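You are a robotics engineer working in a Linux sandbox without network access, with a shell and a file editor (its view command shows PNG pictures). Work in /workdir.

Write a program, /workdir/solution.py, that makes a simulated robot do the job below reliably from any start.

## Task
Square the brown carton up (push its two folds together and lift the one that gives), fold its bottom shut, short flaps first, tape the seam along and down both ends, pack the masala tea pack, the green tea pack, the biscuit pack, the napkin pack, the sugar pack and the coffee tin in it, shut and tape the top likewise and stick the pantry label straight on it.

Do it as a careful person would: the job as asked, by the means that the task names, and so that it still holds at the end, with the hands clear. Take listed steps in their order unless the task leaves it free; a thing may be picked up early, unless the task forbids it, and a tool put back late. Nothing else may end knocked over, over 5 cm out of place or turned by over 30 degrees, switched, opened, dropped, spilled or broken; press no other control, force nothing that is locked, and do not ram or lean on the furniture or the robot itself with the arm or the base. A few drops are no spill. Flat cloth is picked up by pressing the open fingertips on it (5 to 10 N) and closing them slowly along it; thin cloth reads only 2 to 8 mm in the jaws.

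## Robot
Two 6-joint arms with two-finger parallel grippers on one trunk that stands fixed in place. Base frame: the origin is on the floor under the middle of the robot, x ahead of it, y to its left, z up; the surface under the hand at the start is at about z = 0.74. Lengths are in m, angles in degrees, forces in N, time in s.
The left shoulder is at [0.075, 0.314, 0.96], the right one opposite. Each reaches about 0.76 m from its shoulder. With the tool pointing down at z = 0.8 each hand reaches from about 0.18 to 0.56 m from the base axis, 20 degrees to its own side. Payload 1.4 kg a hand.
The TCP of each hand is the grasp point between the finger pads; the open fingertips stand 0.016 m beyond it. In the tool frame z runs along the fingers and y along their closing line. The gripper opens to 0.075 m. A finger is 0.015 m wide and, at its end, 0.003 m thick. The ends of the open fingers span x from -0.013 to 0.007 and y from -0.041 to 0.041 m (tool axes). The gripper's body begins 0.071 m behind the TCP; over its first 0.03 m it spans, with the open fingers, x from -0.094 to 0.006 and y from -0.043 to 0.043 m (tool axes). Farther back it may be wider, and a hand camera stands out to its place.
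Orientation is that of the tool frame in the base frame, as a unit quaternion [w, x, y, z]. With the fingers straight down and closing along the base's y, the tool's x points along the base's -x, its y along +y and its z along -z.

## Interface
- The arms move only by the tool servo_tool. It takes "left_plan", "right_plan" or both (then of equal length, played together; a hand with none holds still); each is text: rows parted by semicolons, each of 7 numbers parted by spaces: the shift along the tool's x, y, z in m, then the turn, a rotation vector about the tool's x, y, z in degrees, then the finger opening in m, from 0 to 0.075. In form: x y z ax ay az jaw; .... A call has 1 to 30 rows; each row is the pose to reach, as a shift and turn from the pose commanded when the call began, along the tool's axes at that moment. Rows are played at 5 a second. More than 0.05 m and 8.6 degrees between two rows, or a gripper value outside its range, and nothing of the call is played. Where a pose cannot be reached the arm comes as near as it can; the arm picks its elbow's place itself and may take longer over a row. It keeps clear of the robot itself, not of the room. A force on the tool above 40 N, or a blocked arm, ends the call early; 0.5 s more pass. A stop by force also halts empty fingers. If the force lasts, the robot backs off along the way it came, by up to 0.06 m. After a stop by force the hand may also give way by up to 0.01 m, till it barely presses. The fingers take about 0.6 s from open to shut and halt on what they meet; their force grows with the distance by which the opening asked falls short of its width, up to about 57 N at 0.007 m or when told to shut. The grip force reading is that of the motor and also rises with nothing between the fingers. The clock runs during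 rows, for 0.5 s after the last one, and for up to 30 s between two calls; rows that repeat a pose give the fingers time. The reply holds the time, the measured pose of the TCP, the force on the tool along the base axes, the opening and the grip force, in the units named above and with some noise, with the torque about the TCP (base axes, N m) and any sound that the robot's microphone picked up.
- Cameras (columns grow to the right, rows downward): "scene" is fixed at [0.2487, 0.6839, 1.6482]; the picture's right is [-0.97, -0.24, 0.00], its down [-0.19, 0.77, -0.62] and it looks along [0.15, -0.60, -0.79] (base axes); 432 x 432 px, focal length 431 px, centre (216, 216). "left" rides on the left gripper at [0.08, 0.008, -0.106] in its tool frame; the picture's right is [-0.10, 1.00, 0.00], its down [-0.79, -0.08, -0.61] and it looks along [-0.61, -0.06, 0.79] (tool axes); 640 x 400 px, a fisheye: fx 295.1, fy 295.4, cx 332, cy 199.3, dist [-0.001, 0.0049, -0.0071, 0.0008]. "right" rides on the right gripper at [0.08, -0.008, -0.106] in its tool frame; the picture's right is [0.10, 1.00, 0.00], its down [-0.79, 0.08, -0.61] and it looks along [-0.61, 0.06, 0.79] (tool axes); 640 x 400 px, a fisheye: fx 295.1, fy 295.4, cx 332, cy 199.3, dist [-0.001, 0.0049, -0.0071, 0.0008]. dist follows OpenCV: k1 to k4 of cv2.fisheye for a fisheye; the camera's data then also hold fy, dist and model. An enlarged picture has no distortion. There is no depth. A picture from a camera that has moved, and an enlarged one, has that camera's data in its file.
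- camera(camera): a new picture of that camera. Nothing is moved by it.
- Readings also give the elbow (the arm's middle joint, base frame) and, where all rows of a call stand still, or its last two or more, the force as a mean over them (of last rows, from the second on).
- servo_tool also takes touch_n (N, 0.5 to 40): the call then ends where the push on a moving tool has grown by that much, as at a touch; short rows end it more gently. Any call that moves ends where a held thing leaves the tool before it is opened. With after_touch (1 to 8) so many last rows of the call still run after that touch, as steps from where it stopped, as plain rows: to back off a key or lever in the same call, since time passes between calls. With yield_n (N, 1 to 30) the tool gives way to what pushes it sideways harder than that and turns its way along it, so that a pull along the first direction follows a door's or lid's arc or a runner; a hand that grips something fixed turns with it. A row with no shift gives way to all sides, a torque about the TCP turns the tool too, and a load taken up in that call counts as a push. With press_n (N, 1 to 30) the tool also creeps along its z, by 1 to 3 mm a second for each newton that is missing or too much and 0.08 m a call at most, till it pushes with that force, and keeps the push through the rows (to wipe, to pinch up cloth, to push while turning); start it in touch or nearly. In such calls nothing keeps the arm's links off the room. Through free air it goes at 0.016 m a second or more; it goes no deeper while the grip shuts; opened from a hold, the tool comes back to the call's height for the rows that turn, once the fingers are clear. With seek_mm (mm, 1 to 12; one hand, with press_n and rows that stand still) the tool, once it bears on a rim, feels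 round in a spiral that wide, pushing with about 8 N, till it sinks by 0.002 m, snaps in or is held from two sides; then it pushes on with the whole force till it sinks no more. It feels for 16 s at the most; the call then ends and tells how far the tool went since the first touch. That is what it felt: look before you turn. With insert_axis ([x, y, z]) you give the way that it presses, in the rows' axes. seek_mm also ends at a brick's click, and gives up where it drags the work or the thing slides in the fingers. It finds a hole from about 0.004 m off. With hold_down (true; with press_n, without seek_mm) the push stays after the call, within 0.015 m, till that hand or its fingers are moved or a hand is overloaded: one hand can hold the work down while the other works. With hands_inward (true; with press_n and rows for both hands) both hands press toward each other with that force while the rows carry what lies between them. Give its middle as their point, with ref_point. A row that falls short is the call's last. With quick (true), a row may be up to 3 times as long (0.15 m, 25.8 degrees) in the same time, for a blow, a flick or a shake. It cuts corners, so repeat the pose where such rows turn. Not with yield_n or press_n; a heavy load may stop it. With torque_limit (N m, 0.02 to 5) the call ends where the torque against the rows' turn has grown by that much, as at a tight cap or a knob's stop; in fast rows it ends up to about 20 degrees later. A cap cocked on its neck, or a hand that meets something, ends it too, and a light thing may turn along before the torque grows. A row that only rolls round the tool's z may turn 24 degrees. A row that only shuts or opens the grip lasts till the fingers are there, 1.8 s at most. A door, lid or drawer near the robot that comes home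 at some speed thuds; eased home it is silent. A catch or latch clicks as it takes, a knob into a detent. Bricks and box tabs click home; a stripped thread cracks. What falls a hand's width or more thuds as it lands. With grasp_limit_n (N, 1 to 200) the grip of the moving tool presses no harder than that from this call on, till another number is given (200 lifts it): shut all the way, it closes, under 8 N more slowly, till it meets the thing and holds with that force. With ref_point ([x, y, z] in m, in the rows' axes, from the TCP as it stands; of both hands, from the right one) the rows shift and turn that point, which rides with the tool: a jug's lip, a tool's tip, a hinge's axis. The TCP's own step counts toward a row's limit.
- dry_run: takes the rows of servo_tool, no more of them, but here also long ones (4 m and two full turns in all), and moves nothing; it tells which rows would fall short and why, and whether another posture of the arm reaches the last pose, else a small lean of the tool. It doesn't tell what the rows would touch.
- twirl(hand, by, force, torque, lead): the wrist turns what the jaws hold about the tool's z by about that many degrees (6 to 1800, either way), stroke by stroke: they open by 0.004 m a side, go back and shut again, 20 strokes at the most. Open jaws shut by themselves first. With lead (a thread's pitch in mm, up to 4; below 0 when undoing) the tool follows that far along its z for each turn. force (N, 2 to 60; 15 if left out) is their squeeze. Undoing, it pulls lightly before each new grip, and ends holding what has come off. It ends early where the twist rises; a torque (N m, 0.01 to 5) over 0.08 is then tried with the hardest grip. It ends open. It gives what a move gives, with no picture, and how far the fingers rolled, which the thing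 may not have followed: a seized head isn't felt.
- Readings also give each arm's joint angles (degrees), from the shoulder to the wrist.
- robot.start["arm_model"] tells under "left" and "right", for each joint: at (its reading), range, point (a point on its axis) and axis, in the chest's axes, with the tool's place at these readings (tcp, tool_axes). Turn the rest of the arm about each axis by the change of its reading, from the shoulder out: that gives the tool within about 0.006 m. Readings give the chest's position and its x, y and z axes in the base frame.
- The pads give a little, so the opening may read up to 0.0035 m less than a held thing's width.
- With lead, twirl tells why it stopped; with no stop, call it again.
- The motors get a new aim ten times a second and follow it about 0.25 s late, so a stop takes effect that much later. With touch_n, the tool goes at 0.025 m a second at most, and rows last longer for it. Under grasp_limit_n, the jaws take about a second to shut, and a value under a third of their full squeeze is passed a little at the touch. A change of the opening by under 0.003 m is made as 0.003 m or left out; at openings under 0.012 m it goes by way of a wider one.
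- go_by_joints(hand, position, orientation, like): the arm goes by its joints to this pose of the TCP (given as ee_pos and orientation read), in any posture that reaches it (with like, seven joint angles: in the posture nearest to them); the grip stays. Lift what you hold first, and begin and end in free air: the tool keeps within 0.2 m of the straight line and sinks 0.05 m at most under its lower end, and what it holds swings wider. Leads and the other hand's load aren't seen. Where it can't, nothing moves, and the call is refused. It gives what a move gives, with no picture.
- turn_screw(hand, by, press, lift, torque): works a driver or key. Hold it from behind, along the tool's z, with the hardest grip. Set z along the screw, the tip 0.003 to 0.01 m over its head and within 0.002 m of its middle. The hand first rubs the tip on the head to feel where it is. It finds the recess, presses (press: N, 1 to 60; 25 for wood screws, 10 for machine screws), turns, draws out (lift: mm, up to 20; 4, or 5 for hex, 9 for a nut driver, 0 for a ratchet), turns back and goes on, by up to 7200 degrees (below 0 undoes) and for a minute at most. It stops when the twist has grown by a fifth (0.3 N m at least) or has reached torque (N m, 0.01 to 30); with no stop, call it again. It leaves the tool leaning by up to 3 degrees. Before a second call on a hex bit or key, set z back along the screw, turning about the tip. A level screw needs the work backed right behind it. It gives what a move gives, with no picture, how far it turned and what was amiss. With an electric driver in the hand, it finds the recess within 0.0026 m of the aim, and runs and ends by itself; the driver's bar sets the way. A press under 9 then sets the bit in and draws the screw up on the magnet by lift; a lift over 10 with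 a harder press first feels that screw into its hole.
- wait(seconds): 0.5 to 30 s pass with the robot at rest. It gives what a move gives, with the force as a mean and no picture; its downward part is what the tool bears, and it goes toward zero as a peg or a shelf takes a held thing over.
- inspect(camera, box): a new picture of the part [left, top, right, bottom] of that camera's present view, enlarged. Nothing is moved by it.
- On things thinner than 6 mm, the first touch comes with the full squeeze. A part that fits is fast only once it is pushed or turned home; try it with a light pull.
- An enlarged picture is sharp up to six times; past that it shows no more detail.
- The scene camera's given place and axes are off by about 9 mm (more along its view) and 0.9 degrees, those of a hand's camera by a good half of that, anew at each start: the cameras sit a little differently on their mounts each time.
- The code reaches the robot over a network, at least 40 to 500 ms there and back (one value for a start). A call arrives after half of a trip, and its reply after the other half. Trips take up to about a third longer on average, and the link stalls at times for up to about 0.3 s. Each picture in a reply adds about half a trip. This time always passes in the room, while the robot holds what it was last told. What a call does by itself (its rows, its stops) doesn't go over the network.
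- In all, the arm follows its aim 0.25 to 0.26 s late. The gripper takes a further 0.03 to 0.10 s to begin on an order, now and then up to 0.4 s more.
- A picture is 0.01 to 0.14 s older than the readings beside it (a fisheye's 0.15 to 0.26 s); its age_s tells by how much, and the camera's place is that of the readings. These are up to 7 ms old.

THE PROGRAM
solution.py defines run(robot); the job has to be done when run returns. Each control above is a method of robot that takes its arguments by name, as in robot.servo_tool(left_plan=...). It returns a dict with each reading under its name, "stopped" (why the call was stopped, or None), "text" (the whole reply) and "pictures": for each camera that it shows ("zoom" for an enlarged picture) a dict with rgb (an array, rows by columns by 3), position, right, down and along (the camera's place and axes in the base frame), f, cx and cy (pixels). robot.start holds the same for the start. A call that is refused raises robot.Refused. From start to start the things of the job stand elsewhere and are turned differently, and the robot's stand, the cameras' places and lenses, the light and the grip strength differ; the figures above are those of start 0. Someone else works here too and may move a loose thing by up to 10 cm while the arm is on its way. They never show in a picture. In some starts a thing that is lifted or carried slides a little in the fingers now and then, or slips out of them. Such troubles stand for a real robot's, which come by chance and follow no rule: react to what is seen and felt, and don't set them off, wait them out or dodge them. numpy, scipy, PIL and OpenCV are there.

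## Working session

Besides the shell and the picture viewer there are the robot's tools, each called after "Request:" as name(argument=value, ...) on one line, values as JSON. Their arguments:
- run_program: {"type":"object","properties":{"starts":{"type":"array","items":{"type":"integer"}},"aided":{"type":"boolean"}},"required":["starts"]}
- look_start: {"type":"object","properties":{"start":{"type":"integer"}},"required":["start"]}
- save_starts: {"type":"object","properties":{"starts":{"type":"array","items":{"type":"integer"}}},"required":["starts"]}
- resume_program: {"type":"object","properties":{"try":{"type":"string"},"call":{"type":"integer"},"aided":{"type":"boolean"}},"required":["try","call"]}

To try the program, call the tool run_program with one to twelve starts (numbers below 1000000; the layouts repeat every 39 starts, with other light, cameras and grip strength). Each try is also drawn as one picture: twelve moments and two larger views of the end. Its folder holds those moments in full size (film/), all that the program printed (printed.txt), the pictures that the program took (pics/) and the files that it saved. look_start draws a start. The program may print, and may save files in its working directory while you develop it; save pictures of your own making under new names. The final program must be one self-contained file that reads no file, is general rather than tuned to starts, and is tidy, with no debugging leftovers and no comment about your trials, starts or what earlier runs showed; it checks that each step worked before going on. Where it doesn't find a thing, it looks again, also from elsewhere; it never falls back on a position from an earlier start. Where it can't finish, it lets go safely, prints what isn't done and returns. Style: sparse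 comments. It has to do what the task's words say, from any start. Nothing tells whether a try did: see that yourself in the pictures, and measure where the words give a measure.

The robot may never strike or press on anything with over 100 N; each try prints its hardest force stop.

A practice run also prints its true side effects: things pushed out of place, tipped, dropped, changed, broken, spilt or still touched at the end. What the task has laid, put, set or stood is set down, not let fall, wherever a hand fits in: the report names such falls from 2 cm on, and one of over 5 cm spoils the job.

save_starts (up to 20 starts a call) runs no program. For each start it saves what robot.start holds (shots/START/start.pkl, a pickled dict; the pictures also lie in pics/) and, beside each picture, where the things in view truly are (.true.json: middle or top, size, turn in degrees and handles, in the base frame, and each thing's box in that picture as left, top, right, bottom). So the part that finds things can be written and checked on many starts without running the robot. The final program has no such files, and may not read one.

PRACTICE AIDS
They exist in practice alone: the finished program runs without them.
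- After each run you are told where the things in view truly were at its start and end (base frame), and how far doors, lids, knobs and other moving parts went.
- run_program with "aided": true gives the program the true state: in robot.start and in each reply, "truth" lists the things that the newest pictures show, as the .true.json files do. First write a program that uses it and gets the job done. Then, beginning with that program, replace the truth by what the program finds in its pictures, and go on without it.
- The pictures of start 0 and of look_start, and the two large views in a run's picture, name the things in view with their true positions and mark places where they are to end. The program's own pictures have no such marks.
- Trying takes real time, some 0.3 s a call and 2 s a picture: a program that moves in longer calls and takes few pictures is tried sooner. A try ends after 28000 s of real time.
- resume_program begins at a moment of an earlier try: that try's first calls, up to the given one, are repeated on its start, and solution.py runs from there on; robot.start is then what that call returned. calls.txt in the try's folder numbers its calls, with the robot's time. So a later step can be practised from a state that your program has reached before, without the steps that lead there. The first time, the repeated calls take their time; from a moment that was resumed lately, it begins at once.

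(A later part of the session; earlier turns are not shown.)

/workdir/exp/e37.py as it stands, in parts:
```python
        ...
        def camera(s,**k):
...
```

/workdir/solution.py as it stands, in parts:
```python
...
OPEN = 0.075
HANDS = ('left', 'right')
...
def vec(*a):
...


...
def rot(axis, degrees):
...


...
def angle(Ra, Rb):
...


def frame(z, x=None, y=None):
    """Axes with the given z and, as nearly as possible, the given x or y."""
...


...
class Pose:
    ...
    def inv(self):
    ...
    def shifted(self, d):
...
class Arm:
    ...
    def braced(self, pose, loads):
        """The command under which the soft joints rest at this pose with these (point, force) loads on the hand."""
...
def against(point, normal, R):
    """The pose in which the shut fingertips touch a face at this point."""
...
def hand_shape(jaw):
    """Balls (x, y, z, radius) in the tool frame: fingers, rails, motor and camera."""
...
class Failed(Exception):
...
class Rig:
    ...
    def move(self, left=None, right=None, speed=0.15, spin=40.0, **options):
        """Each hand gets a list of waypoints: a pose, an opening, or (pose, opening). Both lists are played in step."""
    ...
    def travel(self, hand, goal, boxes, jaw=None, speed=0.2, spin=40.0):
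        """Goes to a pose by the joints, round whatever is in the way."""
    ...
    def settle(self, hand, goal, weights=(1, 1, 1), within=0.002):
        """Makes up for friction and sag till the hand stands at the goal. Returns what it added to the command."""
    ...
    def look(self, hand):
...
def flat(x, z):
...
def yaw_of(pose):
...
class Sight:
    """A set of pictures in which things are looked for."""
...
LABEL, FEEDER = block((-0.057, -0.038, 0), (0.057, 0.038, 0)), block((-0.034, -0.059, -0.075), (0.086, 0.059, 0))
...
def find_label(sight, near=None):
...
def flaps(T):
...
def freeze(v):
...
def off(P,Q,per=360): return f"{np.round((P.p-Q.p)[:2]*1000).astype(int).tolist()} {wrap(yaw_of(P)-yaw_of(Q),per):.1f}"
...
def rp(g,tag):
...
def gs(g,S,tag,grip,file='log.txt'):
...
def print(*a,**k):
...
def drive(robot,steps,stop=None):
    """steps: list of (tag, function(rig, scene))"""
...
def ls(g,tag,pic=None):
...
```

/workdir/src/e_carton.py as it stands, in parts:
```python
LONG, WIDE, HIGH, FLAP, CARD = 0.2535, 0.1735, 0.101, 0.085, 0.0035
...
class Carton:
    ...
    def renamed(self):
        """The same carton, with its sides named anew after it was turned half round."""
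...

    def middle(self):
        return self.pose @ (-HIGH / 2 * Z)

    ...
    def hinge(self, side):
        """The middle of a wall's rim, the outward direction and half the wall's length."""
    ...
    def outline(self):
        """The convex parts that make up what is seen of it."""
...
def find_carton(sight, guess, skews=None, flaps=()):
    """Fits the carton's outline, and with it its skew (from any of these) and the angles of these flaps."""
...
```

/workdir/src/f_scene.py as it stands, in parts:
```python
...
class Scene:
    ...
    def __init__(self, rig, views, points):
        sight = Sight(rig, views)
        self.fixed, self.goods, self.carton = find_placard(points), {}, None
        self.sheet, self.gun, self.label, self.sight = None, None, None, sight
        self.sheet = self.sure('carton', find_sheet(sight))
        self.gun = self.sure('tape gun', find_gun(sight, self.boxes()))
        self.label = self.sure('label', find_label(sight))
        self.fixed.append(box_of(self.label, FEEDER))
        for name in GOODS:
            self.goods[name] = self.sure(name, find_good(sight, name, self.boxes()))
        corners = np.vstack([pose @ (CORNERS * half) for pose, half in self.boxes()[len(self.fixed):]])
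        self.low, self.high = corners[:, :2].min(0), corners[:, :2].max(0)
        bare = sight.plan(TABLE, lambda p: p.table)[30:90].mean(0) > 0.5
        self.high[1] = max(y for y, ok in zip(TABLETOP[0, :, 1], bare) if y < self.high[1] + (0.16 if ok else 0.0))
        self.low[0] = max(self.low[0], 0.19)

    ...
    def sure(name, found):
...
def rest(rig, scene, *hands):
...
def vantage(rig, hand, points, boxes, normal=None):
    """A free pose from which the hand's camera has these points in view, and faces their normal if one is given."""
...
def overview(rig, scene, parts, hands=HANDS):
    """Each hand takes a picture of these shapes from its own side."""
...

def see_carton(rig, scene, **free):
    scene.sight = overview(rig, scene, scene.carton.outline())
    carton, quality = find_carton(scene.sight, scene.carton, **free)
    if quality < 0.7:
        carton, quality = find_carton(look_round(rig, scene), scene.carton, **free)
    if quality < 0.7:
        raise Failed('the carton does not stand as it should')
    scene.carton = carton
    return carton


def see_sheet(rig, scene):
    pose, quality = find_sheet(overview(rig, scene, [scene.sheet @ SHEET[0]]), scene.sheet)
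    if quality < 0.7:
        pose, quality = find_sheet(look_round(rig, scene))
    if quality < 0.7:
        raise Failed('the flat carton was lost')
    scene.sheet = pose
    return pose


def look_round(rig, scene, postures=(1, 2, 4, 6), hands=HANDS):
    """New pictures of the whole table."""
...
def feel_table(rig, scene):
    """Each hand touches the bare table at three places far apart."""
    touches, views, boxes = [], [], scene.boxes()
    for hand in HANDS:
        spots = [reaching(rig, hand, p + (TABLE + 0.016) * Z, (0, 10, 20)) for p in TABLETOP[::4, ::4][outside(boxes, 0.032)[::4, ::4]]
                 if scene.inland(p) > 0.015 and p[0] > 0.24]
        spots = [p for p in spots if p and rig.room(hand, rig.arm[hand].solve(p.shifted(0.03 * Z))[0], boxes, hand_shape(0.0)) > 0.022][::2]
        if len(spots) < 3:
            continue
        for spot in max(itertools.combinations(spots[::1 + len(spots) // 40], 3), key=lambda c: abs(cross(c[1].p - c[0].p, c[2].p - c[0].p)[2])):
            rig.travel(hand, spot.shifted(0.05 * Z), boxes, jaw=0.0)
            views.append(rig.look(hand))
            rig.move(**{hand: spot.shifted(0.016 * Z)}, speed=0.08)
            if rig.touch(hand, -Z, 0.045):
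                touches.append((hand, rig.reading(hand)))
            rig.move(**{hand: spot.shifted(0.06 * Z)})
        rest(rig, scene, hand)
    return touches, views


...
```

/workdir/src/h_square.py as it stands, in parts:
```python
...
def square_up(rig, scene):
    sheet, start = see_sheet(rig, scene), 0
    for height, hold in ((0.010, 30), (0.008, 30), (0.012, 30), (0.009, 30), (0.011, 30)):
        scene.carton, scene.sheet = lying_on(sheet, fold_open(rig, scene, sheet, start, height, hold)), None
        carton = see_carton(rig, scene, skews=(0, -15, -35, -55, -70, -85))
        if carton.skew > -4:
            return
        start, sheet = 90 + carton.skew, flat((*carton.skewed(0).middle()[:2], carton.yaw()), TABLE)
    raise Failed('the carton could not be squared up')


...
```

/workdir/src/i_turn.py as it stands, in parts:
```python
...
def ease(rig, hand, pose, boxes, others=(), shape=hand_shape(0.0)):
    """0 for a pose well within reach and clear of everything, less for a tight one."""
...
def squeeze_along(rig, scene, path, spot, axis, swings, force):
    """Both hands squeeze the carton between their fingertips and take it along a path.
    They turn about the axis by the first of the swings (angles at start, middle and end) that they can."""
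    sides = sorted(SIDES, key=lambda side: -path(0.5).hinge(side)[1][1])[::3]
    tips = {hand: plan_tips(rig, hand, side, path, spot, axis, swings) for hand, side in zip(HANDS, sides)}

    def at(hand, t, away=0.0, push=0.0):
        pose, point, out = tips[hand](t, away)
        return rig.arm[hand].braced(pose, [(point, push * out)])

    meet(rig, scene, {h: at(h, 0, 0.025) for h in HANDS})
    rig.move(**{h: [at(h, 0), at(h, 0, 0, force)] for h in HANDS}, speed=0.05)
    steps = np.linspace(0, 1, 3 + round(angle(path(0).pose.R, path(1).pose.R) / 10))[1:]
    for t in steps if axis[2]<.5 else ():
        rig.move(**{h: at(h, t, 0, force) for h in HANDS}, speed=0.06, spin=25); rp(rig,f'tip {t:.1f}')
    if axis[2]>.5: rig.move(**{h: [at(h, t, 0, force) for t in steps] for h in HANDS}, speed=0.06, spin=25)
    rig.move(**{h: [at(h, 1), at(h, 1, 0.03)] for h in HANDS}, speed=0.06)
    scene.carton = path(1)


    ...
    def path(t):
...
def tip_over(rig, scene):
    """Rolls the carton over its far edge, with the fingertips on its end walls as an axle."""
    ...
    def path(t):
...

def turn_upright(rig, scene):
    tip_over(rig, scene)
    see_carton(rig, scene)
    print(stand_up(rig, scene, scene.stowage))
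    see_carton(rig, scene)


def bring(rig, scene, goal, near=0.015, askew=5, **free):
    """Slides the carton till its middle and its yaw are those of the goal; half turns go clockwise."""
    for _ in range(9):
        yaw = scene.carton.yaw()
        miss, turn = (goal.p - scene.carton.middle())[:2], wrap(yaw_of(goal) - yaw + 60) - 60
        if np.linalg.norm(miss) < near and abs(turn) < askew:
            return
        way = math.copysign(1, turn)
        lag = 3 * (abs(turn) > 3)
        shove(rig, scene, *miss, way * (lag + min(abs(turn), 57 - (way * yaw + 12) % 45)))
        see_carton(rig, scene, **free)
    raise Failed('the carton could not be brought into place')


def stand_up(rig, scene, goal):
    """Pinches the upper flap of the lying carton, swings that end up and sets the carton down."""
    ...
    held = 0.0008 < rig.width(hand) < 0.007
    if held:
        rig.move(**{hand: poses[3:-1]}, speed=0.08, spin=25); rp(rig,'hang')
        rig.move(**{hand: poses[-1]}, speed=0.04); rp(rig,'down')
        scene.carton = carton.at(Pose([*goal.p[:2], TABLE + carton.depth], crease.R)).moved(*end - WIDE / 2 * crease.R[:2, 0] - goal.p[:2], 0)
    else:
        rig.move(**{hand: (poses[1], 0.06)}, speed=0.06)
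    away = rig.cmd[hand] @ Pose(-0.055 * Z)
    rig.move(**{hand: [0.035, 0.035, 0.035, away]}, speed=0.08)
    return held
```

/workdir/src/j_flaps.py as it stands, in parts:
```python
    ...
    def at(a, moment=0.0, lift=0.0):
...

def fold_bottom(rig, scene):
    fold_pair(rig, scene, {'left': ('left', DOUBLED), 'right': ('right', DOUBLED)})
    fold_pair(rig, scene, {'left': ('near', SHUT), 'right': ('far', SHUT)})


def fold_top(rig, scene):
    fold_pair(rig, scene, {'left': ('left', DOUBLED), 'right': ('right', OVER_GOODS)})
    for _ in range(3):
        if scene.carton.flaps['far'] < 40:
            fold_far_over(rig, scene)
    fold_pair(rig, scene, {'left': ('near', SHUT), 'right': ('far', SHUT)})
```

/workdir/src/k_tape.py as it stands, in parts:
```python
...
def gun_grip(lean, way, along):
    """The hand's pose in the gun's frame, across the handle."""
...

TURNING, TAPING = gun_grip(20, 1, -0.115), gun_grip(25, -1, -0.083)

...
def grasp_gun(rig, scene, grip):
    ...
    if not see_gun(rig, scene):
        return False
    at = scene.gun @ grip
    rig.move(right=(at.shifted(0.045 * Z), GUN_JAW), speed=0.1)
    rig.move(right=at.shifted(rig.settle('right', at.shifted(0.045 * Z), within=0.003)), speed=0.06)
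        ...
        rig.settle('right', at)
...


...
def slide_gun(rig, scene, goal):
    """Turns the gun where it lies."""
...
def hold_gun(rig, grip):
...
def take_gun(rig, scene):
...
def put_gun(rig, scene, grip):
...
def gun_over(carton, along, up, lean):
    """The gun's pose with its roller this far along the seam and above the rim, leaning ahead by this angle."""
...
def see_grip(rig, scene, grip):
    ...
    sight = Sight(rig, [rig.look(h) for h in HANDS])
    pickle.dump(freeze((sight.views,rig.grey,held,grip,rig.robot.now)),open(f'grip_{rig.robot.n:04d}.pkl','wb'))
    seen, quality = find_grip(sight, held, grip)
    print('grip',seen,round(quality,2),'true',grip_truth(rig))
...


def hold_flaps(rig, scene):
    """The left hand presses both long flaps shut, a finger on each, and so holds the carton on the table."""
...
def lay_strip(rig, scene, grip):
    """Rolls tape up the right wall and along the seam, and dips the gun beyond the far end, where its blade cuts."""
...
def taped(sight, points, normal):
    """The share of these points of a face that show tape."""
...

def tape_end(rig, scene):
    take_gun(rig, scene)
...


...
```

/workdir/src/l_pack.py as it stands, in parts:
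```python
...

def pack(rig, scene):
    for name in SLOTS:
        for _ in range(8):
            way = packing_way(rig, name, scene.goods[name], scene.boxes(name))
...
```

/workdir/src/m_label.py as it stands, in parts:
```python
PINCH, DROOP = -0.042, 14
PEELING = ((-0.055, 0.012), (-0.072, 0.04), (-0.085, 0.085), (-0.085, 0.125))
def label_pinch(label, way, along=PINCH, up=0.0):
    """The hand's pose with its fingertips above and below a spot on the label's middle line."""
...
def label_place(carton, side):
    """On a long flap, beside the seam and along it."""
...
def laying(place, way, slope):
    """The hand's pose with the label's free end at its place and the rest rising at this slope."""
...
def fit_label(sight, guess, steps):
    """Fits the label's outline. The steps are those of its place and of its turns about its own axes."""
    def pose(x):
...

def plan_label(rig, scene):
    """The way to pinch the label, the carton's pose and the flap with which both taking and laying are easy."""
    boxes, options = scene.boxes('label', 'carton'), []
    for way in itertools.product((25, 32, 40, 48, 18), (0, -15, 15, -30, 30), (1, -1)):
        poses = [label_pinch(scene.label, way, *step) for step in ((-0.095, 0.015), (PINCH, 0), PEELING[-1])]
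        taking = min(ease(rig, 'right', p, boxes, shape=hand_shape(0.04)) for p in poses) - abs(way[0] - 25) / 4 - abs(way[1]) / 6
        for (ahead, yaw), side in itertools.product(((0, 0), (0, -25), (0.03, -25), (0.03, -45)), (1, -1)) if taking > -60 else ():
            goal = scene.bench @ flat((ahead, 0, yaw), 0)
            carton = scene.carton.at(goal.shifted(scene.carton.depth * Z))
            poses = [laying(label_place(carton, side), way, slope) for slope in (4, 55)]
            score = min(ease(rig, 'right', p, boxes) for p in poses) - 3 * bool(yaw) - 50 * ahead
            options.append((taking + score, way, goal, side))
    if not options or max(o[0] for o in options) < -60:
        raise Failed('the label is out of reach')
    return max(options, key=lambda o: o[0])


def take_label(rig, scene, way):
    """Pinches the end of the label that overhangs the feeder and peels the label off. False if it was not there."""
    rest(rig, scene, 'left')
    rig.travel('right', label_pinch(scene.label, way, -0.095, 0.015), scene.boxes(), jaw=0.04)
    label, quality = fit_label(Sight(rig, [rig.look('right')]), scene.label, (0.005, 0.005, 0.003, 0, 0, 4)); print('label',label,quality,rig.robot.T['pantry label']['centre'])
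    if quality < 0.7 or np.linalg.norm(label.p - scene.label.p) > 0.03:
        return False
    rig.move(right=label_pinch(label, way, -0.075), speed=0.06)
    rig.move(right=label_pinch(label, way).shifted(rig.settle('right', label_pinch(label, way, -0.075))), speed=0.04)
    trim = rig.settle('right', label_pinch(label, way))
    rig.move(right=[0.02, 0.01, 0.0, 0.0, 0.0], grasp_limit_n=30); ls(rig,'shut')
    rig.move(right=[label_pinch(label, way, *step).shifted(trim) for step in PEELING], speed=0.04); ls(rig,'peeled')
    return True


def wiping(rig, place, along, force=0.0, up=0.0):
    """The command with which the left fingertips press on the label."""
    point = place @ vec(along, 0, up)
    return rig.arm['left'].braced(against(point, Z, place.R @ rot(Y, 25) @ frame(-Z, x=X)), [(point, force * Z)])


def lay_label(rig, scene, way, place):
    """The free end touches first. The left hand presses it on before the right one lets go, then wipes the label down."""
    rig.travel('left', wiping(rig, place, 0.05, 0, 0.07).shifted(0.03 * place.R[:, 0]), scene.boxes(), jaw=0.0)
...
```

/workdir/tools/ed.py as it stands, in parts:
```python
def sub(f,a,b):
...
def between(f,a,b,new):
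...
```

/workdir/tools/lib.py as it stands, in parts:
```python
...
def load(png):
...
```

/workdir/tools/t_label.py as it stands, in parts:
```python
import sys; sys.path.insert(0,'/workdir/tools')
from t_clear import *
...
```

View /tmp/m.png

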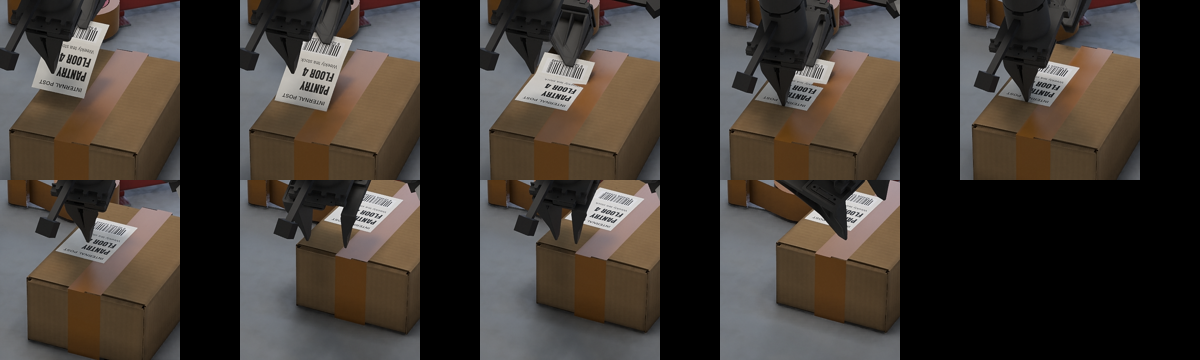

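```bash
cd /workdir && python - <<'E'
import sys; sys.path.insert(0,'/workdir/tools')
from ed import *
between('src/m_label.py',"def plan_label",None,'''def plan_label(rig, scene):
    """The way to pinch the label and the flap to stick it on, with which both taking and laying are easy."""
    boxes, options = scene.boxes('label', 'carton'), []
    for way in itertools.product((25, 32, 40, 48, 18), (0, -15, 15, -30, 30), (1, -1)):
        poses = [label_pinch(scene.label, way, *step) for step in ((-0.095, 0.015), (PINCH, 0), PEELING[-1])]
        taking = min(ease(rig, 'right', p, scene.boxes('label'), shape=hand_shape(0.04)) for p in poses) - abs(way[0] - 25) / 4 - abs(way[1]) / 6
        for side in (1, -1):
            poses = [laying(label_place(scene.carton, side), way, slope) for slope in (4, 55)]
            options.append((taking + min(ease(rig, 'right', p, boxes) for p in poses), way, side))
    score, way, side = max(options, key=lambda o: o[0]); print('label plan',round(score),way,side)
    if score < -60:
        raise Failed('the label is out of reach')
    return way, side


def take_label(rig, scene, way):
    """Pinches the end of the label that overhangs the feeder and peels the label off. False if it was not there."""
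    rest(rig, scene, 'left')
    rig.travel('right', label_pinch(scene.label, way, -0.095, 0.015), scene.boxes(), jaw=0.04)
    label, quality = fit_label(Sight(rig, [rig.look('right')]), scene.label, (0.005, 0.005, 0.003, 0, 0, 4)); print('label',label,quality,rig.robot.T['pantry label']['centre'])
    if quality < 0.7 or np.linalg.norm(label.p - scene.label.p) > 0.03:
        return False
    rig.move(right=label_pinch(label, way, -0.075), speed=0.06)
    rig.move(right=label_pinch(label, way).shifted(rig.settle('right', label_pinch(label, way, -0.075))), speed=0.04)
    trim = rig.settle('right', label_pinch(label, way))
    rig.move(right=[0.02, 0.01, 0.0, 0.0, 0.0], grasp_limit_n=30); ls(rig,'shut')
    rig.move(right=[label_pinch(label, way, *step).shifted(trim) for step in PEELING], speed=0.04); ls(rig,'peeled')
    return True


def show_label(rig, scene, way, place):
    """Brings the label over its place and looks how it hangs. Returns the way that it is truly held, or None."""
    hanging = label_pinch(Pose(0 * Z), (-DROOP, *way[1:])).inv()
    rig.load['right'] = np.c_[hanging @ np.array([(0, 0, 0), (0.035, 0.015, 0), (0.035, -0.015, 0)]), (0.04, 0.03, 0.03)]
    rig.travel('right', laying(place, way, 42).shifted(0.045 * Z), scene.boxes('label'), speed=0.1, spin=25)
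    guess = rig.pose('right') @ hanging
    rig.travel('left', vantage(rig, 'left', guess @ LABEL, scene.boxes(), guess.R[:, 2]), scene.boxes(), jaw=OPEN)
    seen, quality = fit_label(Sight(rig, [rig.look('left')]), guess, (0.005, 0.005, 0, 0, 4, 4)); print('hanging',guess,seen,quality); ls(rig,'hang')
    askew = yaw_of(guess.inv() @ seen)
    return (way[0], way[1] - askew * (abs(askew) > 4), way[2]) if quality > 0.5 else None


def dab(rig, place, along, force=0.0, up=0.0):
    """The command with which the left fingertips press on the label."""
    point = place @ vec(along, 0, up)
    return rig.arm['left'].braced(against(point, Z, place.R @ rot(Y, 20) @ frame(-Z, x=X)), [(point, force * Z)])


def lay_label(rig, scene, way, place):
    """The free end touches first. The left hand holds it while the right one lets go, then presses it on all over."""
    rig.travel('left', dab(rig, place, 0.08, 0, 0.07), scene.boxes(), jaw=0.0)
    above = laying(place, way, 42).shifted(0.015 * Z)
    rig.move(right=above, speed=0.05)
    trim = rig.settle('right', above)
    rig.move(right=[laying(place, way, slope).shifted(trim) for slope in (42, 34, 26, 18, 10, 5)], speed=0.03); ls(rig,'laid')
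    rig.move(left=[dab(rig, place, along, *push) for along in (0.045, 0.015) for push in ((0, 0.012), (0,), (7,), (7,), (0,))][:-1], speed=0.05)
    held, rig.load['right'] = rig.cmd['right'].shifted(0.003 * Z), None
    rig.move(right=[(held, 0.012)] * 3 + [held.shifted(-0.035 * place.R[:, 0]), held @ Pose(-0.08 * Z)], speed=0.03); ls(rig,'free')
    rest(rig, scene, 'right')
    rig.move(left=[dab(rig, place, 0.015), dab(rig, place, 0.015, 0, 0.012)], speed=0.05)
    for jaw, spots in ((0.0, np.linspace(0.052, -0.052, 9)), (0.054, np.linspace(-0.052, 0.052, 7))):
        rig.move(left=[(dab(rig, place, along, *push), jaw) for along in spots for push in ((0, 0.012), (0,), (7,), (7,), (0,), (0, 0.012))], speed=0.08); ls(rig,'dabbed')
    rig.move(left=dab(rig, place, 0.052, 0, 0.05))


def stick_label(rig, scene):
    bring(rig, scene, scene.bench, near=0.03, askew=8)
    for _ in range(4):
        way, side = plan_label(rig, scene)
        place = label_place(scene.carton, side)
        if take_label(rig, scene, way) and (way := show_label(rig, scene, way, place)):
            break
        rig.load['right'] = None
        scene.label = scene.sure('label', find_label(look_round(rig, scene, (2, 4, 5, 6), ['right'])))
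    else:
        raise Failed('the label could not be taken')
    scene.label = None
    lay_label(rig, scene, way, place)
    place = label_place(see_carton(rig, scene), side)
    seen, quality = fit_label(scene.sight, place, (0.005, 0.005, 0, 0, 0, 4)); print('stuck',place,seen,quality); ls(rig,'end')
    if quality < 0.5 or angle(seen.R, place.R) > 8:
        raise Failed('the label does not sit straight on the carton')
''')
between('src/f_scene.py',"def see_carton","def see_sheet",'''def see_carton(rig, scene, *others, **free):
    """Finds the carton about where it should be, or else in one of these other states."""
    for wider in (False, True):
        scene.sight = look_round(rig, scene) if wider else overview(rig, scene, scene.carton.outline())
        carton, quality = max((find_carton(scene.sight, guess, **free) for guess in (scene.carton, *others)), key=lambda f: f[1])
        if quality > 0.7:
            scene.carton = carton
            return carton
    raise Failed('the carton does not stand as it should')


''')
sub('src/e_carton.py',"    def middle(self):","    def lying(self):\n        return self.pose.R[2, 2] < 0.5\n\n    def middle(self):")
between('src/i_turn.py',"def turn_upright","def bring","")
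sub('src/i_turn.py',"""    rig.move(**{hand: [0.035, 0.035, 0.035, away]}, speed=0.08)
    return held
""",'''    rig.move(**{hand: [0.035, 0.035, 0.035, away]}, speed=0.08)


def set_on_end(rig, scene, goal):
    for _ in range(4):
        lying = scene.carton
        stand_up(rig, scene, goal)
        if not see_carton(rig, scene, lying, skews=None if lying.shut else (0,)).lying():
            return bring(rig, scene, goal, near=0.03, askew=10)
    raise Failed('the carton could not be stood up')


def turn_upright(rig, scene):
    for _ in range(3):
        bring(rig, scene, scene.bench, near=0.025, askew=8)
        standing = scene.carton
        tip_over(rig, scene)
        if see_carton(rig, scene, standing).lying():
            return set_on_end(rig, scene, scene.stowage)
    raise Failed('the carton could not be turned over')
''')
sub('src/i_turn.py',"""    for t in steps if axis[2]<.5 else ():
        rig.move(**{h: at(h, t, 0, force) for h in HANDS}, speed=0.06, spin=25); rp(rig,f'tip {t:.1f}')
    if axis[2]>.5: rig.move(""","""    rig.move(""")
sub('src/h_square.py',"""        if carton.skew > -4:
            return
""","""        if carton.skew > -4:
            return
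""")
between('src/k_tape.py',"def tape_end",None,'''def strip_holds(rig, scene):
    """Looks whether the flaps are shut, with tape along the seam and down the right wall."""
    carton = see_carton(rig, scene, flaps=('near', 'far'))
    seam = carton.pose @ np.array([(x, y, 2 * CARD) for x in (-0.012, 0.012) for y in np.linspace(-0.115, 0.1, 15)])
    tail = carton.pose @ np.array([(x, -LONG / 2 - CARD / 2, z) for x in (-0.012, 0, 0.012) for z in np.linspace(-0.005, -0.033, 5)])
    out, along = carton.hinge('right')[1], taped(scene.sight, seam, Z)
    rig.travel('right', vantage(rig, 'right', tail, scene.boxes(), out), scene.boxes())
    down = taped(Sight(rig, [rig.look('right')]), tail, out); print('taped', along, down)
    return min(carton.flaps['near'], carton.flaps['far']) > 80 and along > 0.75 and down > 0.65


def tape_end(rig, scene):
    for _ in range(4):
        bring(rig, scene, scene.bench, near=0.03, askew=10)
        take_gun(rig, scene)
        rig.travel('right', gun_over(scene.carton, -0.23, 0.03, -25) @ HANGING, scene.boxes(), speed=0.08, spin=20); gs(rig,scene,'shown',HANGING)
        grip = see_grip(rig, scene, HANGING)
        if grip:
            hold_gun(rig, grip)
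            print('held',hold_flaps(rig, scene)); rp(rig,'hold')
            lay_strip(rig, scene, grip)
        put_gun(rig, scene, grip or HANGING)
        if grip and strip_holds(rig, scene):
            return
    raise Failed('the tape does not hold')


def half_turn(rig, scene):
    bring(rig, scene, scene.bench @ flat((0, 0, 180), 0))
    scene.carton = scene.carton.renamed()


def return_gun(rig, scene):
    slide_gun(rig, scene, scene.gun_home)
''')
sub('src/k_tape.py',"TURNING, TAPING = gun_grip(20, 1, -0.115), gun_grip(25, -1, -0.083)","TURNING, TAPING, HANGING = gun_grip(20, 1, -0.115), gun_grip(25, -1, -0.083), gun_grip(22, -1, -0.075)")
sub('src/k_tape.py',"""    at = scene.gun @ grip
    rig.move(right=(at.shifted(0.045""","""    at, scene.gun_home = scene.gun @ grip, scene.gun_home or scene.gun
    rig.move(right=(at.shifted(0.045""")
sub('src/f_scene.py',"self.sheet, self.gun, self.label, self.sight = None, None, None, sight","self.sheet, self.gun, self.gun_home, self.label, self.sight = None, None, None, None, sight")
sub('src/k_tape.py',"""    pickle.dump(freeze((sight.views,rig.grey,held,grip,rig.robot.now)),open(f'grip_{rig.robot.n:04d}.pkl','wb'))
""","")
sub('src/j_flaps.py',"""def fold_bottom(rig, scene):
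""","""def fold_bottom(rig, scene):
    scene.carton.skew = 0.0
""") if 0 else None
sub('src/i_turn.py',"            return bring(rig, scene, goal, near=0.03, askew=10)\n","            return\n")
sub('src/l_pack.py',"def pack(rig, scene):\n","def pack(rig, scene):\n    bring(rig, scene, scene.stowage, near=0.025, askew=10)\n")
sub('src/j_flaps.py',"def fold_top(rig, scene):\n","def fold_top(rig, scene):\n    bring(rig, scene, scene.bench, near=0.03, askew=8)\n")
E
cat > exp/full.py <<'E'
def stands(g,S): set_on_end(g,S,S.bench)
def finish(g,S):
    rest(g,S); g.robot.camera(camera='scene')
STAGES=[('room',make_room),('square',square_up),('stands',stands),('flaps',fold_bottom),('strip1',tape_end),('half',half_turn),('strip2',tape_end),('upright',turn_upright),('packed',pack),('top',fold_top),('strip3',tape_end),('half2',half_turn),('strip4',tape_end),('gun',return_gun),('label',stick_label),('end',finish)]
def run(robot):
    drive(robot,STAGES)
E
./mk.sh exp/full.py; python -m pyflakes solution.py 2>/dev/null | head
```

```text
(no output)
```

Request:
run_program(starts=[4,5,7,10,12,18], aided=true)

```text
start 4: the program ran to its end; ended at 552 s after 284 calls; force stops 0; side effects: none; picture: runs/094_start4/film.png
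truly, at the start (base frame, m): brown carton middle [0.42, -0.099, 0.742], turned -70.0 degrees; masala tea pack middle [0.657, -0.043, 0.76], turned -82.0 degrees; brown carton inside top [0.378, -0.114, 0.828], turned -70.0 degrees; green tea pack middle [0.527, 0.278, 0.76], turned -101.0 degrees; biscuit pack middle [0.684, 0.202, 0.755], turned -77.0 degrees; napkin pack middle [0.399, 0.156, 0.753], turned 115.0 degrees; sugar pack middle [0.583, 0.088, 0.757], turned -120.0 degrees; coffee tin middle [0.419, 0.261, 0.76], turned 1.0 degrees; pantry label middle [0.799, -0.334, 0.815], turned -98.0 degrees; brown carton front bottom flap middle [0.332, -0.131, 0.742], turned to 0.0 degrees (shut 90.0, open 0.0); brown carton back bottom flap middle [0.39, -0.291, 0.752], turned to 0.0 degrees (shut 90.0, open 0.0); brown carton left bottom flap middle [0.321, -0.092, 0.749], turned to 0.0 degrees (shut 90.0, open 0.0); brown carton back wall middle [0.479, -0.258, 0.752], turned to 178.0 degrees (shut 90.0, open 0.0); brown carton left wall middle [0.406, -0.061, 0.749], turned to 2.0 degrees (shut 90.0, open 0.0); brown carton front top flap middle [0.508, -0.066, 0.742], turned to 0.0 degrees (shut 90.0, open 0.0); brown carton back top flap middle [0.567, -0.226, 0.752], turned to 0.0 degrees (shut 90.0, open 0.0)
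truly, at the end (base frame, m): brown carton middle [0.281, -0.031, 0.876], turned -86.0 degrees; masala tea pack middle [0.318, 0.212, 0.76], turned 0.0 degrees; brown carton inside top [0.368, -0.025, 0.921], turned -86.0 degrees; green tea pack middle [0.527, 0.278, 0.76], turned -101.0 degrees; biscuit pack middle [0.594, 0.206, 0.755], turned -77.0 degrees; napkin pack middle [0.476, 0.165, 0.753], turned 150.0 degrees; sugar pack middle [0.573, 0.081, 0.757], turned 90.0 degrees; coffee tin middle [0.419, 0.261, 0.76], turned 1.0 degrees; pantry label middle [0.799, -0.334, 0.815], turned -98.0 degrees; brown carton front bottom flap middle [0.281, -0.031, 0.97], turned to 0.1 degrees (shut 90.0, open 0.0); brown carton right bottom flap middle [0.376, -0.15, 0.966], turned to -0.0 degrees (shut 90.0, open 0.0); brown carton left bottom flap middle [0.359, 0.103, 0.966], turned to 0.3 degrees (shut 90.0, open 0.0); brown carton right wall middle [0.377, -0.15, 0.876], turned to 90.9 degrees (shut 90.0, open 0.0); brown carton left wall middle [0.359, 0.103, 0.876], turned to 90.9 degrees (shut 90.0, open 0.0); brown carton back bottom flap middle [0.455, -0.015, 0.97], turned to -0.7 degrees (shut 90.0, open 0.0); brown carton front top flap middle [0.282, -0.031, 0.783], turned to 1.2 degrees (shut 90.0, open 0.0)
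truly, parts that move: brown carton front bottom flap turns from 90 (shut) to 0 (open) degrees: 0 at the start, 0 to 0.1 on the way, 0.1 at the end; brown carton back bottom flap turns from 90 (shut) to 0 (open) degrees: 0 at the start, -14.7 to 1.7 on the way, -0.7 at the end; brown carton left bottom flap turns from 90 (shut) to 0 (open) degrees: 0 at the start, 0 to 0.4 on the way, 0.3 at the end; brown carton back wall turns from 90 (shut) to 0 (open) degrees: 178 at the start, 45 to 178 on the way, 89 at the end; brown carton left wall turns from 90 (shut) to 0 (open) degrees: 2 at the start, 2 to 135 on the way, 90.9 at the end; brown carton front top flap turns from 90 (shut) to 0 (open) degrees: 0 at the start, 0 to 1.2 on the way, 1.2 at the end; brown carton back top flap turns from 90 (shut) to 0 (open) degrees: 0 at the start, 0 to 0 on the way, 0 at the end; brown carton left top flap turns from 90 (shut) to 0 (open) degrees: 0 at the start, 0 to 1.9 on the way, 1.1 at the end
FAILED stands TypeError('<lambda>() takes 3 positional arguments but 4 were given')

start 5: the program ran to its end; ended at 355 s after 191 calls; force stops 0; side effects: none; picture: runs/094_start5/film.png
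truly, at the start (base frame, m): brown carton middle [0.374, -0.044, 0.742], turned -82.0 degrees; masala tea pack middle [0.344, 0.158, 0.76], turned -127.0 degrees; brown carton inside top [0.33, -0.05, 0.828], turned -82.0 degrees; green tea pack middle [0.254, 0.218, 0.76], turned -89.0 degrees; biscuit pack middle [0.611, 0.1, 0.755], turned 61.0 degrees; napkin pack middle [0.416, 0.394, 0.753], turned 134.0 degrees; sugar pack middle [0.592, 0.252, 0.757], turned -136.0 degrees; coffee tin middle [0.474, 0.216, 0.76], turned 15.0 degrees; pantry label middle [0.618, -0.247, 0.815], turned -64.0 degrees; brown carton left bottom flap middle [0.28, -0.017, 0.749], turned to 0.0 degrees (shut 90.0, open 0.0); brown carton front bottom flap middle [0.281, -0.057, 0.742], turned to 0.0 degrees (shut 90.0, open 0.0); brown carton left wall middle [0.369, -0.004, 0.749], turned to 2.0 degrees (shut 90.0, open 0.0); brown carton back bottom flap middle [0.305, -0.225, 0.752], turned to 0.0 degrees (shut 90.0, open 0.0); brown carton left top flap middle [0.458, 0.008, 0.749], turned to 0.0 degrees (shut 90.0, open 0.0); brown carton back wall middle [0.398, -0.212, 0.752], turned to 178.0 degrees (shut 90.0, open 0.0); brown carton front top flap middle [0.467, -0.031, 0.742], turned to 0.0 degrees (shut 90.0, open 0.0)
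truly, at the end (base frame, m): brown carton middle [0.265, -0.04, 0.876], turned -88.0 degrees; masala tea pack middle [0.362, 0.206, 0.76], turned 180.0 degrees; green tea pack middle [0.254, 0.218, 0.76], turned -89.0 degrees; biscuit pack middle [0.607, 0.107, 0.755], turned -61.0 degrees; napkin pack middle [0.416, 0.394, 0.753], turned 134.0 degrees; sugar pack middle [0.592, 0.252, 0.757], turned -136.0 degrees; coffee tin middle [0.474, 0.216, 0.76], turned 15.0 degrees; pantry label middle [0.618, -0.247, 0.815], turned -64.0 degrees; brown carton front bottom flap middle [0.265, -0.04, 0.97], turned to 0.0 degrees (shut 90.0, open 0.0); brown carton left bottom flap middle [0.347, 0.089, 0.966], turned to -0.0 degrees (shut 90.0, open 0.0); brown carton right bottom flap middle [0.356, -0.165, 0.966], turned to 0.0 degrees (shut 90.0, open 0.0); brown carton left wall middle [0.347, 0.089, 0.876], turned to 89.5 degrees (shut 90.0, open 0.0); brown carton right wall middle [0.356, -0.165, 0.876], turned to 89.5 degrees (shut 90.0, open 0.0); brown carton back bottom flap middle [0.437, -0.036, 0.97], turned to 1.5 degrees (shut 90.0, open 0.0); brown carton left top flap middle [0.347, 0.088, 0.787], turned to 1.1 degrees (shut 90.0, open 0.0); brown carton front top flap middle [0.266, -0.04, 0.783], turned to 1.3 degrees (shut 90.0, open 0.0)
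truly, parts that move: brown carton left bottom flap turns from 90 (shut) to 0 (open) degrees: 0 at the start, 0 to 0 on the way, -0 at the end; brown carton front bottom flap turns from 90 (shut) to 0 (open) degrees: 0 at the start, 0 to 0 on the way, 0 at the end; brown carton left wall turns from 90 (shut) to 0 (open) degrees: 2 at the start, 2 to 135 on the way, 89.5 at the end; brown carton back bottom flap turns from 90 (shut) to 0 (open) degrees: 0 at the start, -13.8 to 1.6 on the way, 1.5 at the end; brown carton left top flap turns from 90 (shut) to 0 (open) degrees: 0 at the start, 0 to 3.9 on the way, 1.1 at the end; brown carton back wall turns from 90 (shut) to 0 (open) degrees: 178 at the start, 45 to 178 on the way, 90.5 at the end; brown carton front top flap turns from 90 (shut) to 0 (open) degrees: 0 at the start, 0 to 1.3 on the way, 1.3 at the end; brown carton back top flap turns from 90 (shut) to 0 (open) degrees: 0 at the start, 0 to 0 on the way, 0 at the end
FAILED stands TypeError('<lambda>() takes 3 positional arguments but 4 were given')

start 7: the program ran to its end; ended at 354 s after 178 calls; force stops 0; side effects: none; picture: runs/094_start7/film.png
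truly, at the start (base frame, m): brown carton middle [0.378, -0.097, 0.742], turned -73.0 degrees; masala tea pack middle [0.404, 0.111, 0.76], turned 122.0 degrees; brown carton inside top [0.335, -0.11, 0.828], turned -73.0 degrees; green tea pack middle [0.396, 0.308, 0.76], turned 169.0 degrees; biscuit pack middle [0.583, 0.265, 0.755], turned 131.0 degrees; napkin pack middle [0.372, 0.204, 0.753], turned 176.0 degrees; sugar pack middle [0.578, 0.092, 0.757], turned 97.0 degrees; coffee tin middle [0.5, 0.155, 0.76], turned 43.0 degrees; pantry label middle [0.776, -0.249, 0.815], turned -121.0 degrees; brown carton front bottom flap middle [0.288, -0.124, 0.742], turned to 0.0 degrees (shut 90.0, open 0.0); brown carton left bottom flap middle [0.28, -0.084, 0.749], turned to 0.0 degrees (shut 90.0, open 0.0); brown carton left wall middle [0.366, -0.058, 0.749], turned to 2.0 degrees (shut 90.0, open 0.0); brown carton back bottom flap middle [0.337, -0.286, 0.752], turned to 0.0 degrees (shut 90.0, open 0.0); brown carton back wall middle [0.427, -0.259, 0.752], turned to 178.0 degrees (shut 90.0, open 0.0); brown carton right bottom flap middle [0.353, -0.324, 0.745], turned to -0.0 degrees (shut 90.0, open 0.0); brown carton left top flap middle [0.453, -0.032, 0.749], turned to 0.0 degrees (shut 90.0, open 0.0)
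truly, at the end (base frame, m): brown carton middle [0.269, -0.038, 0.876], turned -85.0 degrees; masala tea pack middle [0.286, 0.237, 0.76], turned -119.0 degrees; brown carton inside top [0.356, -0.03, 0.921], turned -85.0 degrees; green tea pack middle [0.396, 0.308, 0.76], turned 169.0 degrees; biscuit pack middle [0.583, 0.265, 0.755], turned 131.0 degrees; napkin pack middle [0.372, 0.204, 0.753], turned 176.0 degrees; sugar pack middle [0.578, 0.092, 0.757], turned 97.0 degrees; coffee tin middle [0.5, 0.155, 0.76], turned 43.0 degrees; pantry label middle [0.776, -0.249, 0.815], turned -121.0 degrees; brown carton right bottom flap middle [0.367, -0.156, 0.966], turned to 0.0 degrees (shut 90.0, open 0.0); brown carton front bottom flap middle [0.269, -0.038, 0.97], turned to 0.0 degrees (shut 90.0, open 0.0); brown carton left bottom flap middle [0.344, 0.097, 0.966], turned to -0.0 degrees (shut 90.0, open 0.0); brown carton right wall middle [0.367, -0.156, 0.876], turned to 90.4 degrees (shut 90.0, open 0.0); brown carton back bottom flap middle [0.442, -0.021, 0.97], turned to -0.1 degrees (shut 90.0, open 0.0); brown carton left wall middle [0.344, 0.097, 0.876], turned to 90.4 degrees (shut 90.0, open 0.0); brown carton back wall middle [0.442, -0.021, 0.876], turned to 89.6 degrees (shut 90.0, open 0.0)
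truly, parts that move: brown carton front bottom flap turns from 90 (shut) to 0 (open) degrees: 0 at the start, 0 to 0.1 on the way, 0 at the end; brown carton left bottom flap turns from 90 (shut) to 0 (open) degrees: 0 at the start, 0 to 0 on the way, -0 at the end; brown carton left wall turns from 90 (shut) to 0 (open) degrees: 2 at the start, 2 to 104.6 on the way, 90.4 at the end; brown carton back bottom flap turns from 90 (shut) to 0 (open) degrees: 0 at the start, -14.3 to 0.4 on the way, -0.1 at the end; brown carton back wall turns from 90 (shut) to 0 (open) degrees: 178 at the start, 45 to 178 on the way, 89.6 at the end; brown carton right bottom flap turns from 90 (shut) to 0 (open) degrees: -0 at the start, -0 to -0 on the way, 0 at the end; brown carton left top flap turns from 90 (shut) to 0 (open) degrees: 0 at the start, 0 to 3.3 on the way, 1.2 at the end; brown carton right wall turns from 90 (shut) to 0 (open) degrees: 2 at the start, 2 to 135 on the way, 90.4 at the end
FAILED stands TypeError('<lambda>() takes 3 positional arguments but 4 were given')

start 10: the program ran to its end; ended at 222 s after 148 calls; force stops 0; side effects: none; picture: runs/094_start10/film.png
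truly, at the start (base frame, m): brown carton middle [0.431, 0.026, 0.742], turned -84.0 degrees; masala tea pack middle [0.333, 0.241, 0.76], turned -155.0 degrees; brown carton inside top [0.387, 0.021, 0.828], turned -84.0 degrees; green tea pack middle [0.387, 0.368, 0.76], turned 157.0 degrees; biscuit pack middle [0.561, 0.259, 0.755], turned -157.0 degrees; napkin pack middle [0.624, 0.136, 0.753], turned 24.0 degrees; sugar pack middle [0.54, 0.392, 0.757], turned 139.0 degrees; coffee tin middle [0.429, 0.255, 0.76], turned -93.0 degrees; pantry label middle [0.713, -0.186, 0.815], turned -98.0 degrees; brown carton front bottom flap middle [0.338, 0.016, 0.742], turned to 0.0 degrees (shut 90.0, open 0.0); brown carton left bottom flap middle [0.338, 0.057, 0.749], turned to 0.0 degrees (shut 90.0, open 0.0); brown carton back bottom flap middle [0.355, -0.153, 0.752], turned to 0.0 degrees (shut 90.0, open 0.0); brown carton left wall middle [0.427, 0.066, 0.749], turned to 2.0 degrees (shut 90.0, open 0.0); brown carton back wall middle [0.448, -0.143, 0.752], turned to 178.0 degrees (shut 90.0, open 0.0); brown carton front top flap middle [0.524, 0.035, 0.742], turned to 0.0 degrees (shut 90.0, open 0.0); brown carton left top flap middle [0.516, 0.075, 0.749], turned to 0.0 degrees (shut 90.0, open 0.0)
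truly, at the end (base frame, m): brown carton middle [0.366, -0.055, 0.742], turned -90.0 degrees; masala tea pack middle [0.333, 0.241, 0.76], turned -155.0 degrees; brown carton inside top [0.321, -0.055, 0.828], turned -90.0 degrees; green tea pack middle [0.347, 0.333, 0.76], turned 159.0 degrees; biscuit pack middle [0.561, 0.259, 0.755], turned -157.0 degrees; napkin pack middle [0.627, 0.134, 0.753], turned 24.0 degrees; sugar pack middle [0.54, 0.392, 0.757], turned 139.0 degrees; coffee tin middle [0.429, 0.255, 0.76], turned -93.0 degrees; pantry label middle [0.713, -0.186, 0.815], turned -98.0 degrees; brown carton left bottom flap middle [0.276, -0.015, 0.749], turned to 0.0 degrees (shut 90.0, open 0.0); brown carton front bottom flap middle [0.272, -0.055, 0.742], turned to 0.1 degrees (shut 90.0, open 0.0); brown carton back bottom flap middle [0.273, -0.225, 0.752], turned to 0.0 degrees (shut 90.0, open 0.0); brown carton left wall middle [0.366, -0.014, 0.749], turned to 2.0 degrees (shut 90.0, open 0.0); brown carton back wall middle [0.367, -0.224, 0.752], turned to 178.0 degrees (shut 90.0, open 0.0); brown carton left top flap middle [0.456, -0.014, 0.749], turned to 0.0 degrees (shut 90.0, open 0.0); brown carton front top flap middle [0.46, -0.054, 0.742], turned to 0.0 degrees (shut 90.0, open 0.0)
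truly, parts that move: brown carton front bottom flap turns from 90 (shut) to 0 (open) degrees: 0 at the start, 0 to 0.1 on the way, 0.1 at the end; brown carton left bottom flap turns from 90 (shut) to 0 (open) degrees: 0 at the start, 0 to 0 on the way, 0 at the end; brown carton back bottom flap turns from 90 (shut) to 0 (open) degrees: 0 at the start, 0 to 0 on the way, 0 at the end; brown carton left wall turns from 90 (shut) to 0 (open) degrees: 2 at the start, 2 to 2 on the way, 2 at the end; brown carton back wall turns from 90 (shut) to 0 (open) degrees: 178 at the start, 178 to 178 on the way, 178 at the end; brown carton front top flap turns from 90 (shut) to 0 (open) degrees: 0 at the start, 0 to 0 on the way, 0 at the end; brown carton left top flap turns from 90 (shut) to 0 (open) degrees: 0 at the start, 0 to 0 on the way, 0 at the end; brown carton back top flap turns from 90 (shut) to 0 (open) degrees: 0 at the start, 0 to 0 on the way, 0 at the end
FAILED room Failed('no room could be made for the carton')

start 12: the program ran to its end; ended at 409 s after 227 calls; force stops 0; side effects: none; picture: runs/094_start12/film.png
truly, at the start (base frame, m): brown carton middle [0.442, -0.033, 0.742], turned -90.0 degrees; masala tea pack middle [0.581, 0.172, 0.76], turned -20.0 degrees; brown carton inside top [0.397, -0.034, 0.828], turned -90.0 degrees; green tea pack middle [0.514, 0.313, 0.76], turned -167.0 degrees; biscuit pack middle [0.449, 0.175, 0.755], turned 110.0 degrees; napkin pack middle [0.376, 0.38, 0.753], turned -74.0 degrees; sugar pack middle [0.645, 0.05, 0.757], turned -71.0 degrees; coffee tin middle [0.522, 0.407, 0.76], turned 108.0 degrees; pantry label middle [0.647, -0.272, 0.815], turned -83.0 degrees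; brown carton front bottom flap middle [0.348, -0.034, 0.742], turned to 0.0 degrees (shut 90.0, open 0.0); brown carton left bottom flap middle [0.351, 0.006, 0.749], turned to 0.0 degrees (shut 90.0, open 0.0); brown carton back bottom flap middle [0.349, -0.204, 0.752], turned to 0.0 degrees (shut 90.0, open 0.0); brown carton left wall middle [0.441, 0.007, 0.749], turned to 2.0 degrees (shut 90.0, open 0.0); brown carton back wall middle [0.443, -0.203, 0.752], turned to 178.0 degrees (shut 90.0, open 0.0); brown carton right bottom flap middle [0.353, -0.244, 0.745], turned to -0.0 degrees (shut 90.0, open 0.0); brown carton right wall middle [0.443, -0.244, 0.745], turned to 2.0 degrees (shut 90.0, open 0.0)
truly, at the end (base frame, m): brown carton middle [0.3, -0.034, 0.876], turned -88.0 degrees; masala tea pack middle [0.551, 0.228, 0.76], turned -20.0 degrees; brown carton inside top [0.387, -0.03, 0.921], turned -88.0 degrees; green tea pack middle [0.514, 0.313, 0.76], turned -167.0 degrees; biscuit pack middle [0.447, 0.201, 0.755], turned -180.0 degrees; napkin pack middle [0.376, 0.38, 0.753], turned -74.0 degrees; sugar pack middle [0.552, 0.099, 0.757], turned -71.0 degrees; coffee tin middle [0.522, 0.407, 0.76], turned 108.0 degrees; pantry label middle [0.647, -0.272, 0.815], turned -83.0 degrees; brown carton right bottom flap middle [0.392, -0.158, 0.966], turned to 0.0 degrees (shut 90.0, open 0.0); brown carton front bottom flap middle [0.3, -0.034, 0.97], turned to 0.0 degrees (shut 90.0, open 0.0); brown carton left bottom flap middle [0.382, 0.095, 0.966], turned to -0.0 degrees (shut 90.0, open 0.0); brown carton right wall middle [0.392, -0.158, 0.876], turned to 89.0 degrees (shut 90.0, open 0.0); brown carton back bottom flap middle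 [0.473, -0.029, 0.97], turned to 0.8 degrees (shut 90.0, open 0.0); brown carton left wall middle [0.382, 0.095, 0.876], turned to 89.0 degrees (shut 90.0, open 0.0); brown carton back wall middle [0.474, -0.029, 0.876], turned to 91.0 degrees (shut 90.0, open 0.0)
truly, parts that move: brown carton front bottom flap turns from 90 (shut) to 0 (open) degrees: 0 at the start, 0 to 0.1 on the way, 0 at the end; brown carton left bottom flap turns from 90 (shut) to 0 (open) degrees: 0 at the start, 0 to 0 on the way, -0 at the end; brown carton back bottom flap turns from 90 (shut) to 0 (open) degrees: 0 at the start, -13.2 to 1 on the way, 0.8 at the end; brown carton left wall turns from 90 (shut) to 0 (open) degrees: 2 at the start, 2 to 103.7 on the way, 89 at the end; brown carton back wall turns from 90 (shut) to 0 (open) degrees: 178 at the start, 45 to 178 on the way, 91 at the end; brown carton right bottom flap turns from 90 (shut) to 0 (open) degrees: -0 at the start, -0 to -0 on the way, 0 at the end; brown carton right wall turns from 90 (shut) to 0 (open) degrees: 2 at the start, 2 to 135 on the way, 89 at the end; brown carton right top flap turns from 90 (shut) to 0 (open) degrees: -0 at the start, -0 to -0 on the way, 0 at the end
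FAILED stands TypeError('<lambda>() takes 3 positional arguments but 4 were given')

start 18: the program ran to its end; ended at 551 s after 247 calls; force stops 0; side effects: none; picture: runs/094_start18/film.png
truly, at the start (base frame, m): brown carton middle [0.341, -0.059, 0.742], turned -81.0 degrees; masala tea pack middle [0.209, 0.14, 0.76], turned 151.0 degrees; brown carton inside top [0.297, -0.065, 0.828], turned -81.0 degrees; green tea pack middle [0.517, 0.365, 0.76], turned 35.0 degrees; biscuit pack middle [0.452, 0.156, 0.755], turned -87.0 degrees; napkin pack middle [0.355, 0.223, 0.753], turned -99.0 degrees; sugar pack middle [0.528, 0.186, 0.757], turned 99.0 degrees; coffee tin middle [0.407, 0.392, 0.76], turned -115.0 degrees; pantry label middle [0.567, -0.218, 0.815], turned -118.0 degrees; brown carton left wall middle [0.335, -0.019, 0.749], turned to 2.0 degrees (shut 90.0, open 0.0); brown carton front bottom flap middle [0.249, -0.073, 0.742], turned to 0.0 degrees (shut 90.0, open 0.0); brown carton left bottom flap middle [0.246, -0.033, 0.749], turned to 0.0 degrees (shut 90.0, open 0.0); brown carton back wall middle [0.367, -0.226, 0.752], turned to 178.0 degrees (shut 90.0, open 0.0); brown carton front top flap middle [0.434, -0.044, 0.742], turned to 0.0 degrees (shut 90.0, open 0.0); brown carton back bottom flap middle [0.274, -0.241, 0.752], turned to 0.0 degrees (shut 90.0, open 0.0); brown carton left top flap middle [0.424, -0.005, 0.749], turned to 0.0 degrees (shut 90.0, open 0.0)
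truly, at the end (base frame, m): brown carton middle [0.274, -0.034, 0.876], turned -86.0 degrees; masala tea pack middle [0.256, 0.225, 0.76], turned -149.0 degrees; brown carton inside top [0.36, -0.028, 0.921], turned -86.0 degrees; green tea pack middle [0.517, 0.365, 0.76], turned 35.0 degrees; biscuit pack middle [0.454, 0.225, 0.755], turned -89.0 degrees; napkin pack middle [0.355, 0.223, 0.753], turned -99.0 degrees; sugar pack middle [0.528, 0.186, 0.757], turned 99.0 degrees; coffee tin middle [0.407, 0.392, 0.76], turned -115.0 degrees; brown carton right bottom flap middle [0.369, -0.155, 0.966], turned to 0.0 degrees (shut 90.0, open 0.0); brown carton front bottom flap middle [0.274, -0.034, 0.97], turned to 0.0 degrees (shut 90.0, open 0.0); brown carton left bottom flap middle [0.352, 0.098, 0.966], turned to -0.0 degrees (shut 90.0, open 0.0); brown carton right wall middle [0.37, -0.155, 0.876], turned to 89.5 degrees (shut 90.0, open 0.0); brown carton back bottom flap middle [0.447, -0.023, 0.97], turned to 0.1 degrees (shut 90.0, open 0.0); brown carton left wall middle [0.352, 0.098, 0.876], turned to 89.5 degrees (shut 90.0, open 0.0); brown carton back wall middle [0.447, -0.023, 0.876], turned to 90.5 degrees (shut 90.0, open 0.0); brown carton right top flap middle [0.369, -0.155, 0.787], turned to 0.0 degrees (shut 90.0, open 0.0)
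truly, parts that move: brown carton left wall turns from 90 (shut) to 0 (open) degrees: 2 at the start, 2 to 135 on the way, 89.5 at the end; brown carton front bottom flap turns from 90 (shut) to 0 (open) degrees: 0 at the start, 0 to 0 on the way, 0 at the end; brown carton left bottom flap turns from 90 (shut) to 0 (open) degrees: 0 at the start, 0 to 0 on the way, -0 at the end; brown carton back wall turns from 90 (shut) to 0 (open) degrees: 178 at the start, 45 to 178 on the way, 90.5 at the end; brown carton front top flap turns from 90 (shut) to 0 (open) degrees: 0 at the start, 0 to 0.1 on the way, 0.1 at the end; brown carton back bottom flap turns from 90 (shut) to 0 (open) degrees: 0 at the start, -14.9 to 0.7 on the way, 0.1 at the end; brown carton left top flap turns from 90 (shut) to 0 (open) degrees: 0 at the start, 0 to 2.8 on the way, 1.1 at the end; brown carton back top flap turns from 90 (shut) to 0 (open) degrees: 0 at the start, 0 to 0 on the way, 0 at the end
FAILED stands TypeError('<lambda>() takes 3 positional arguments but 4 were given')
```

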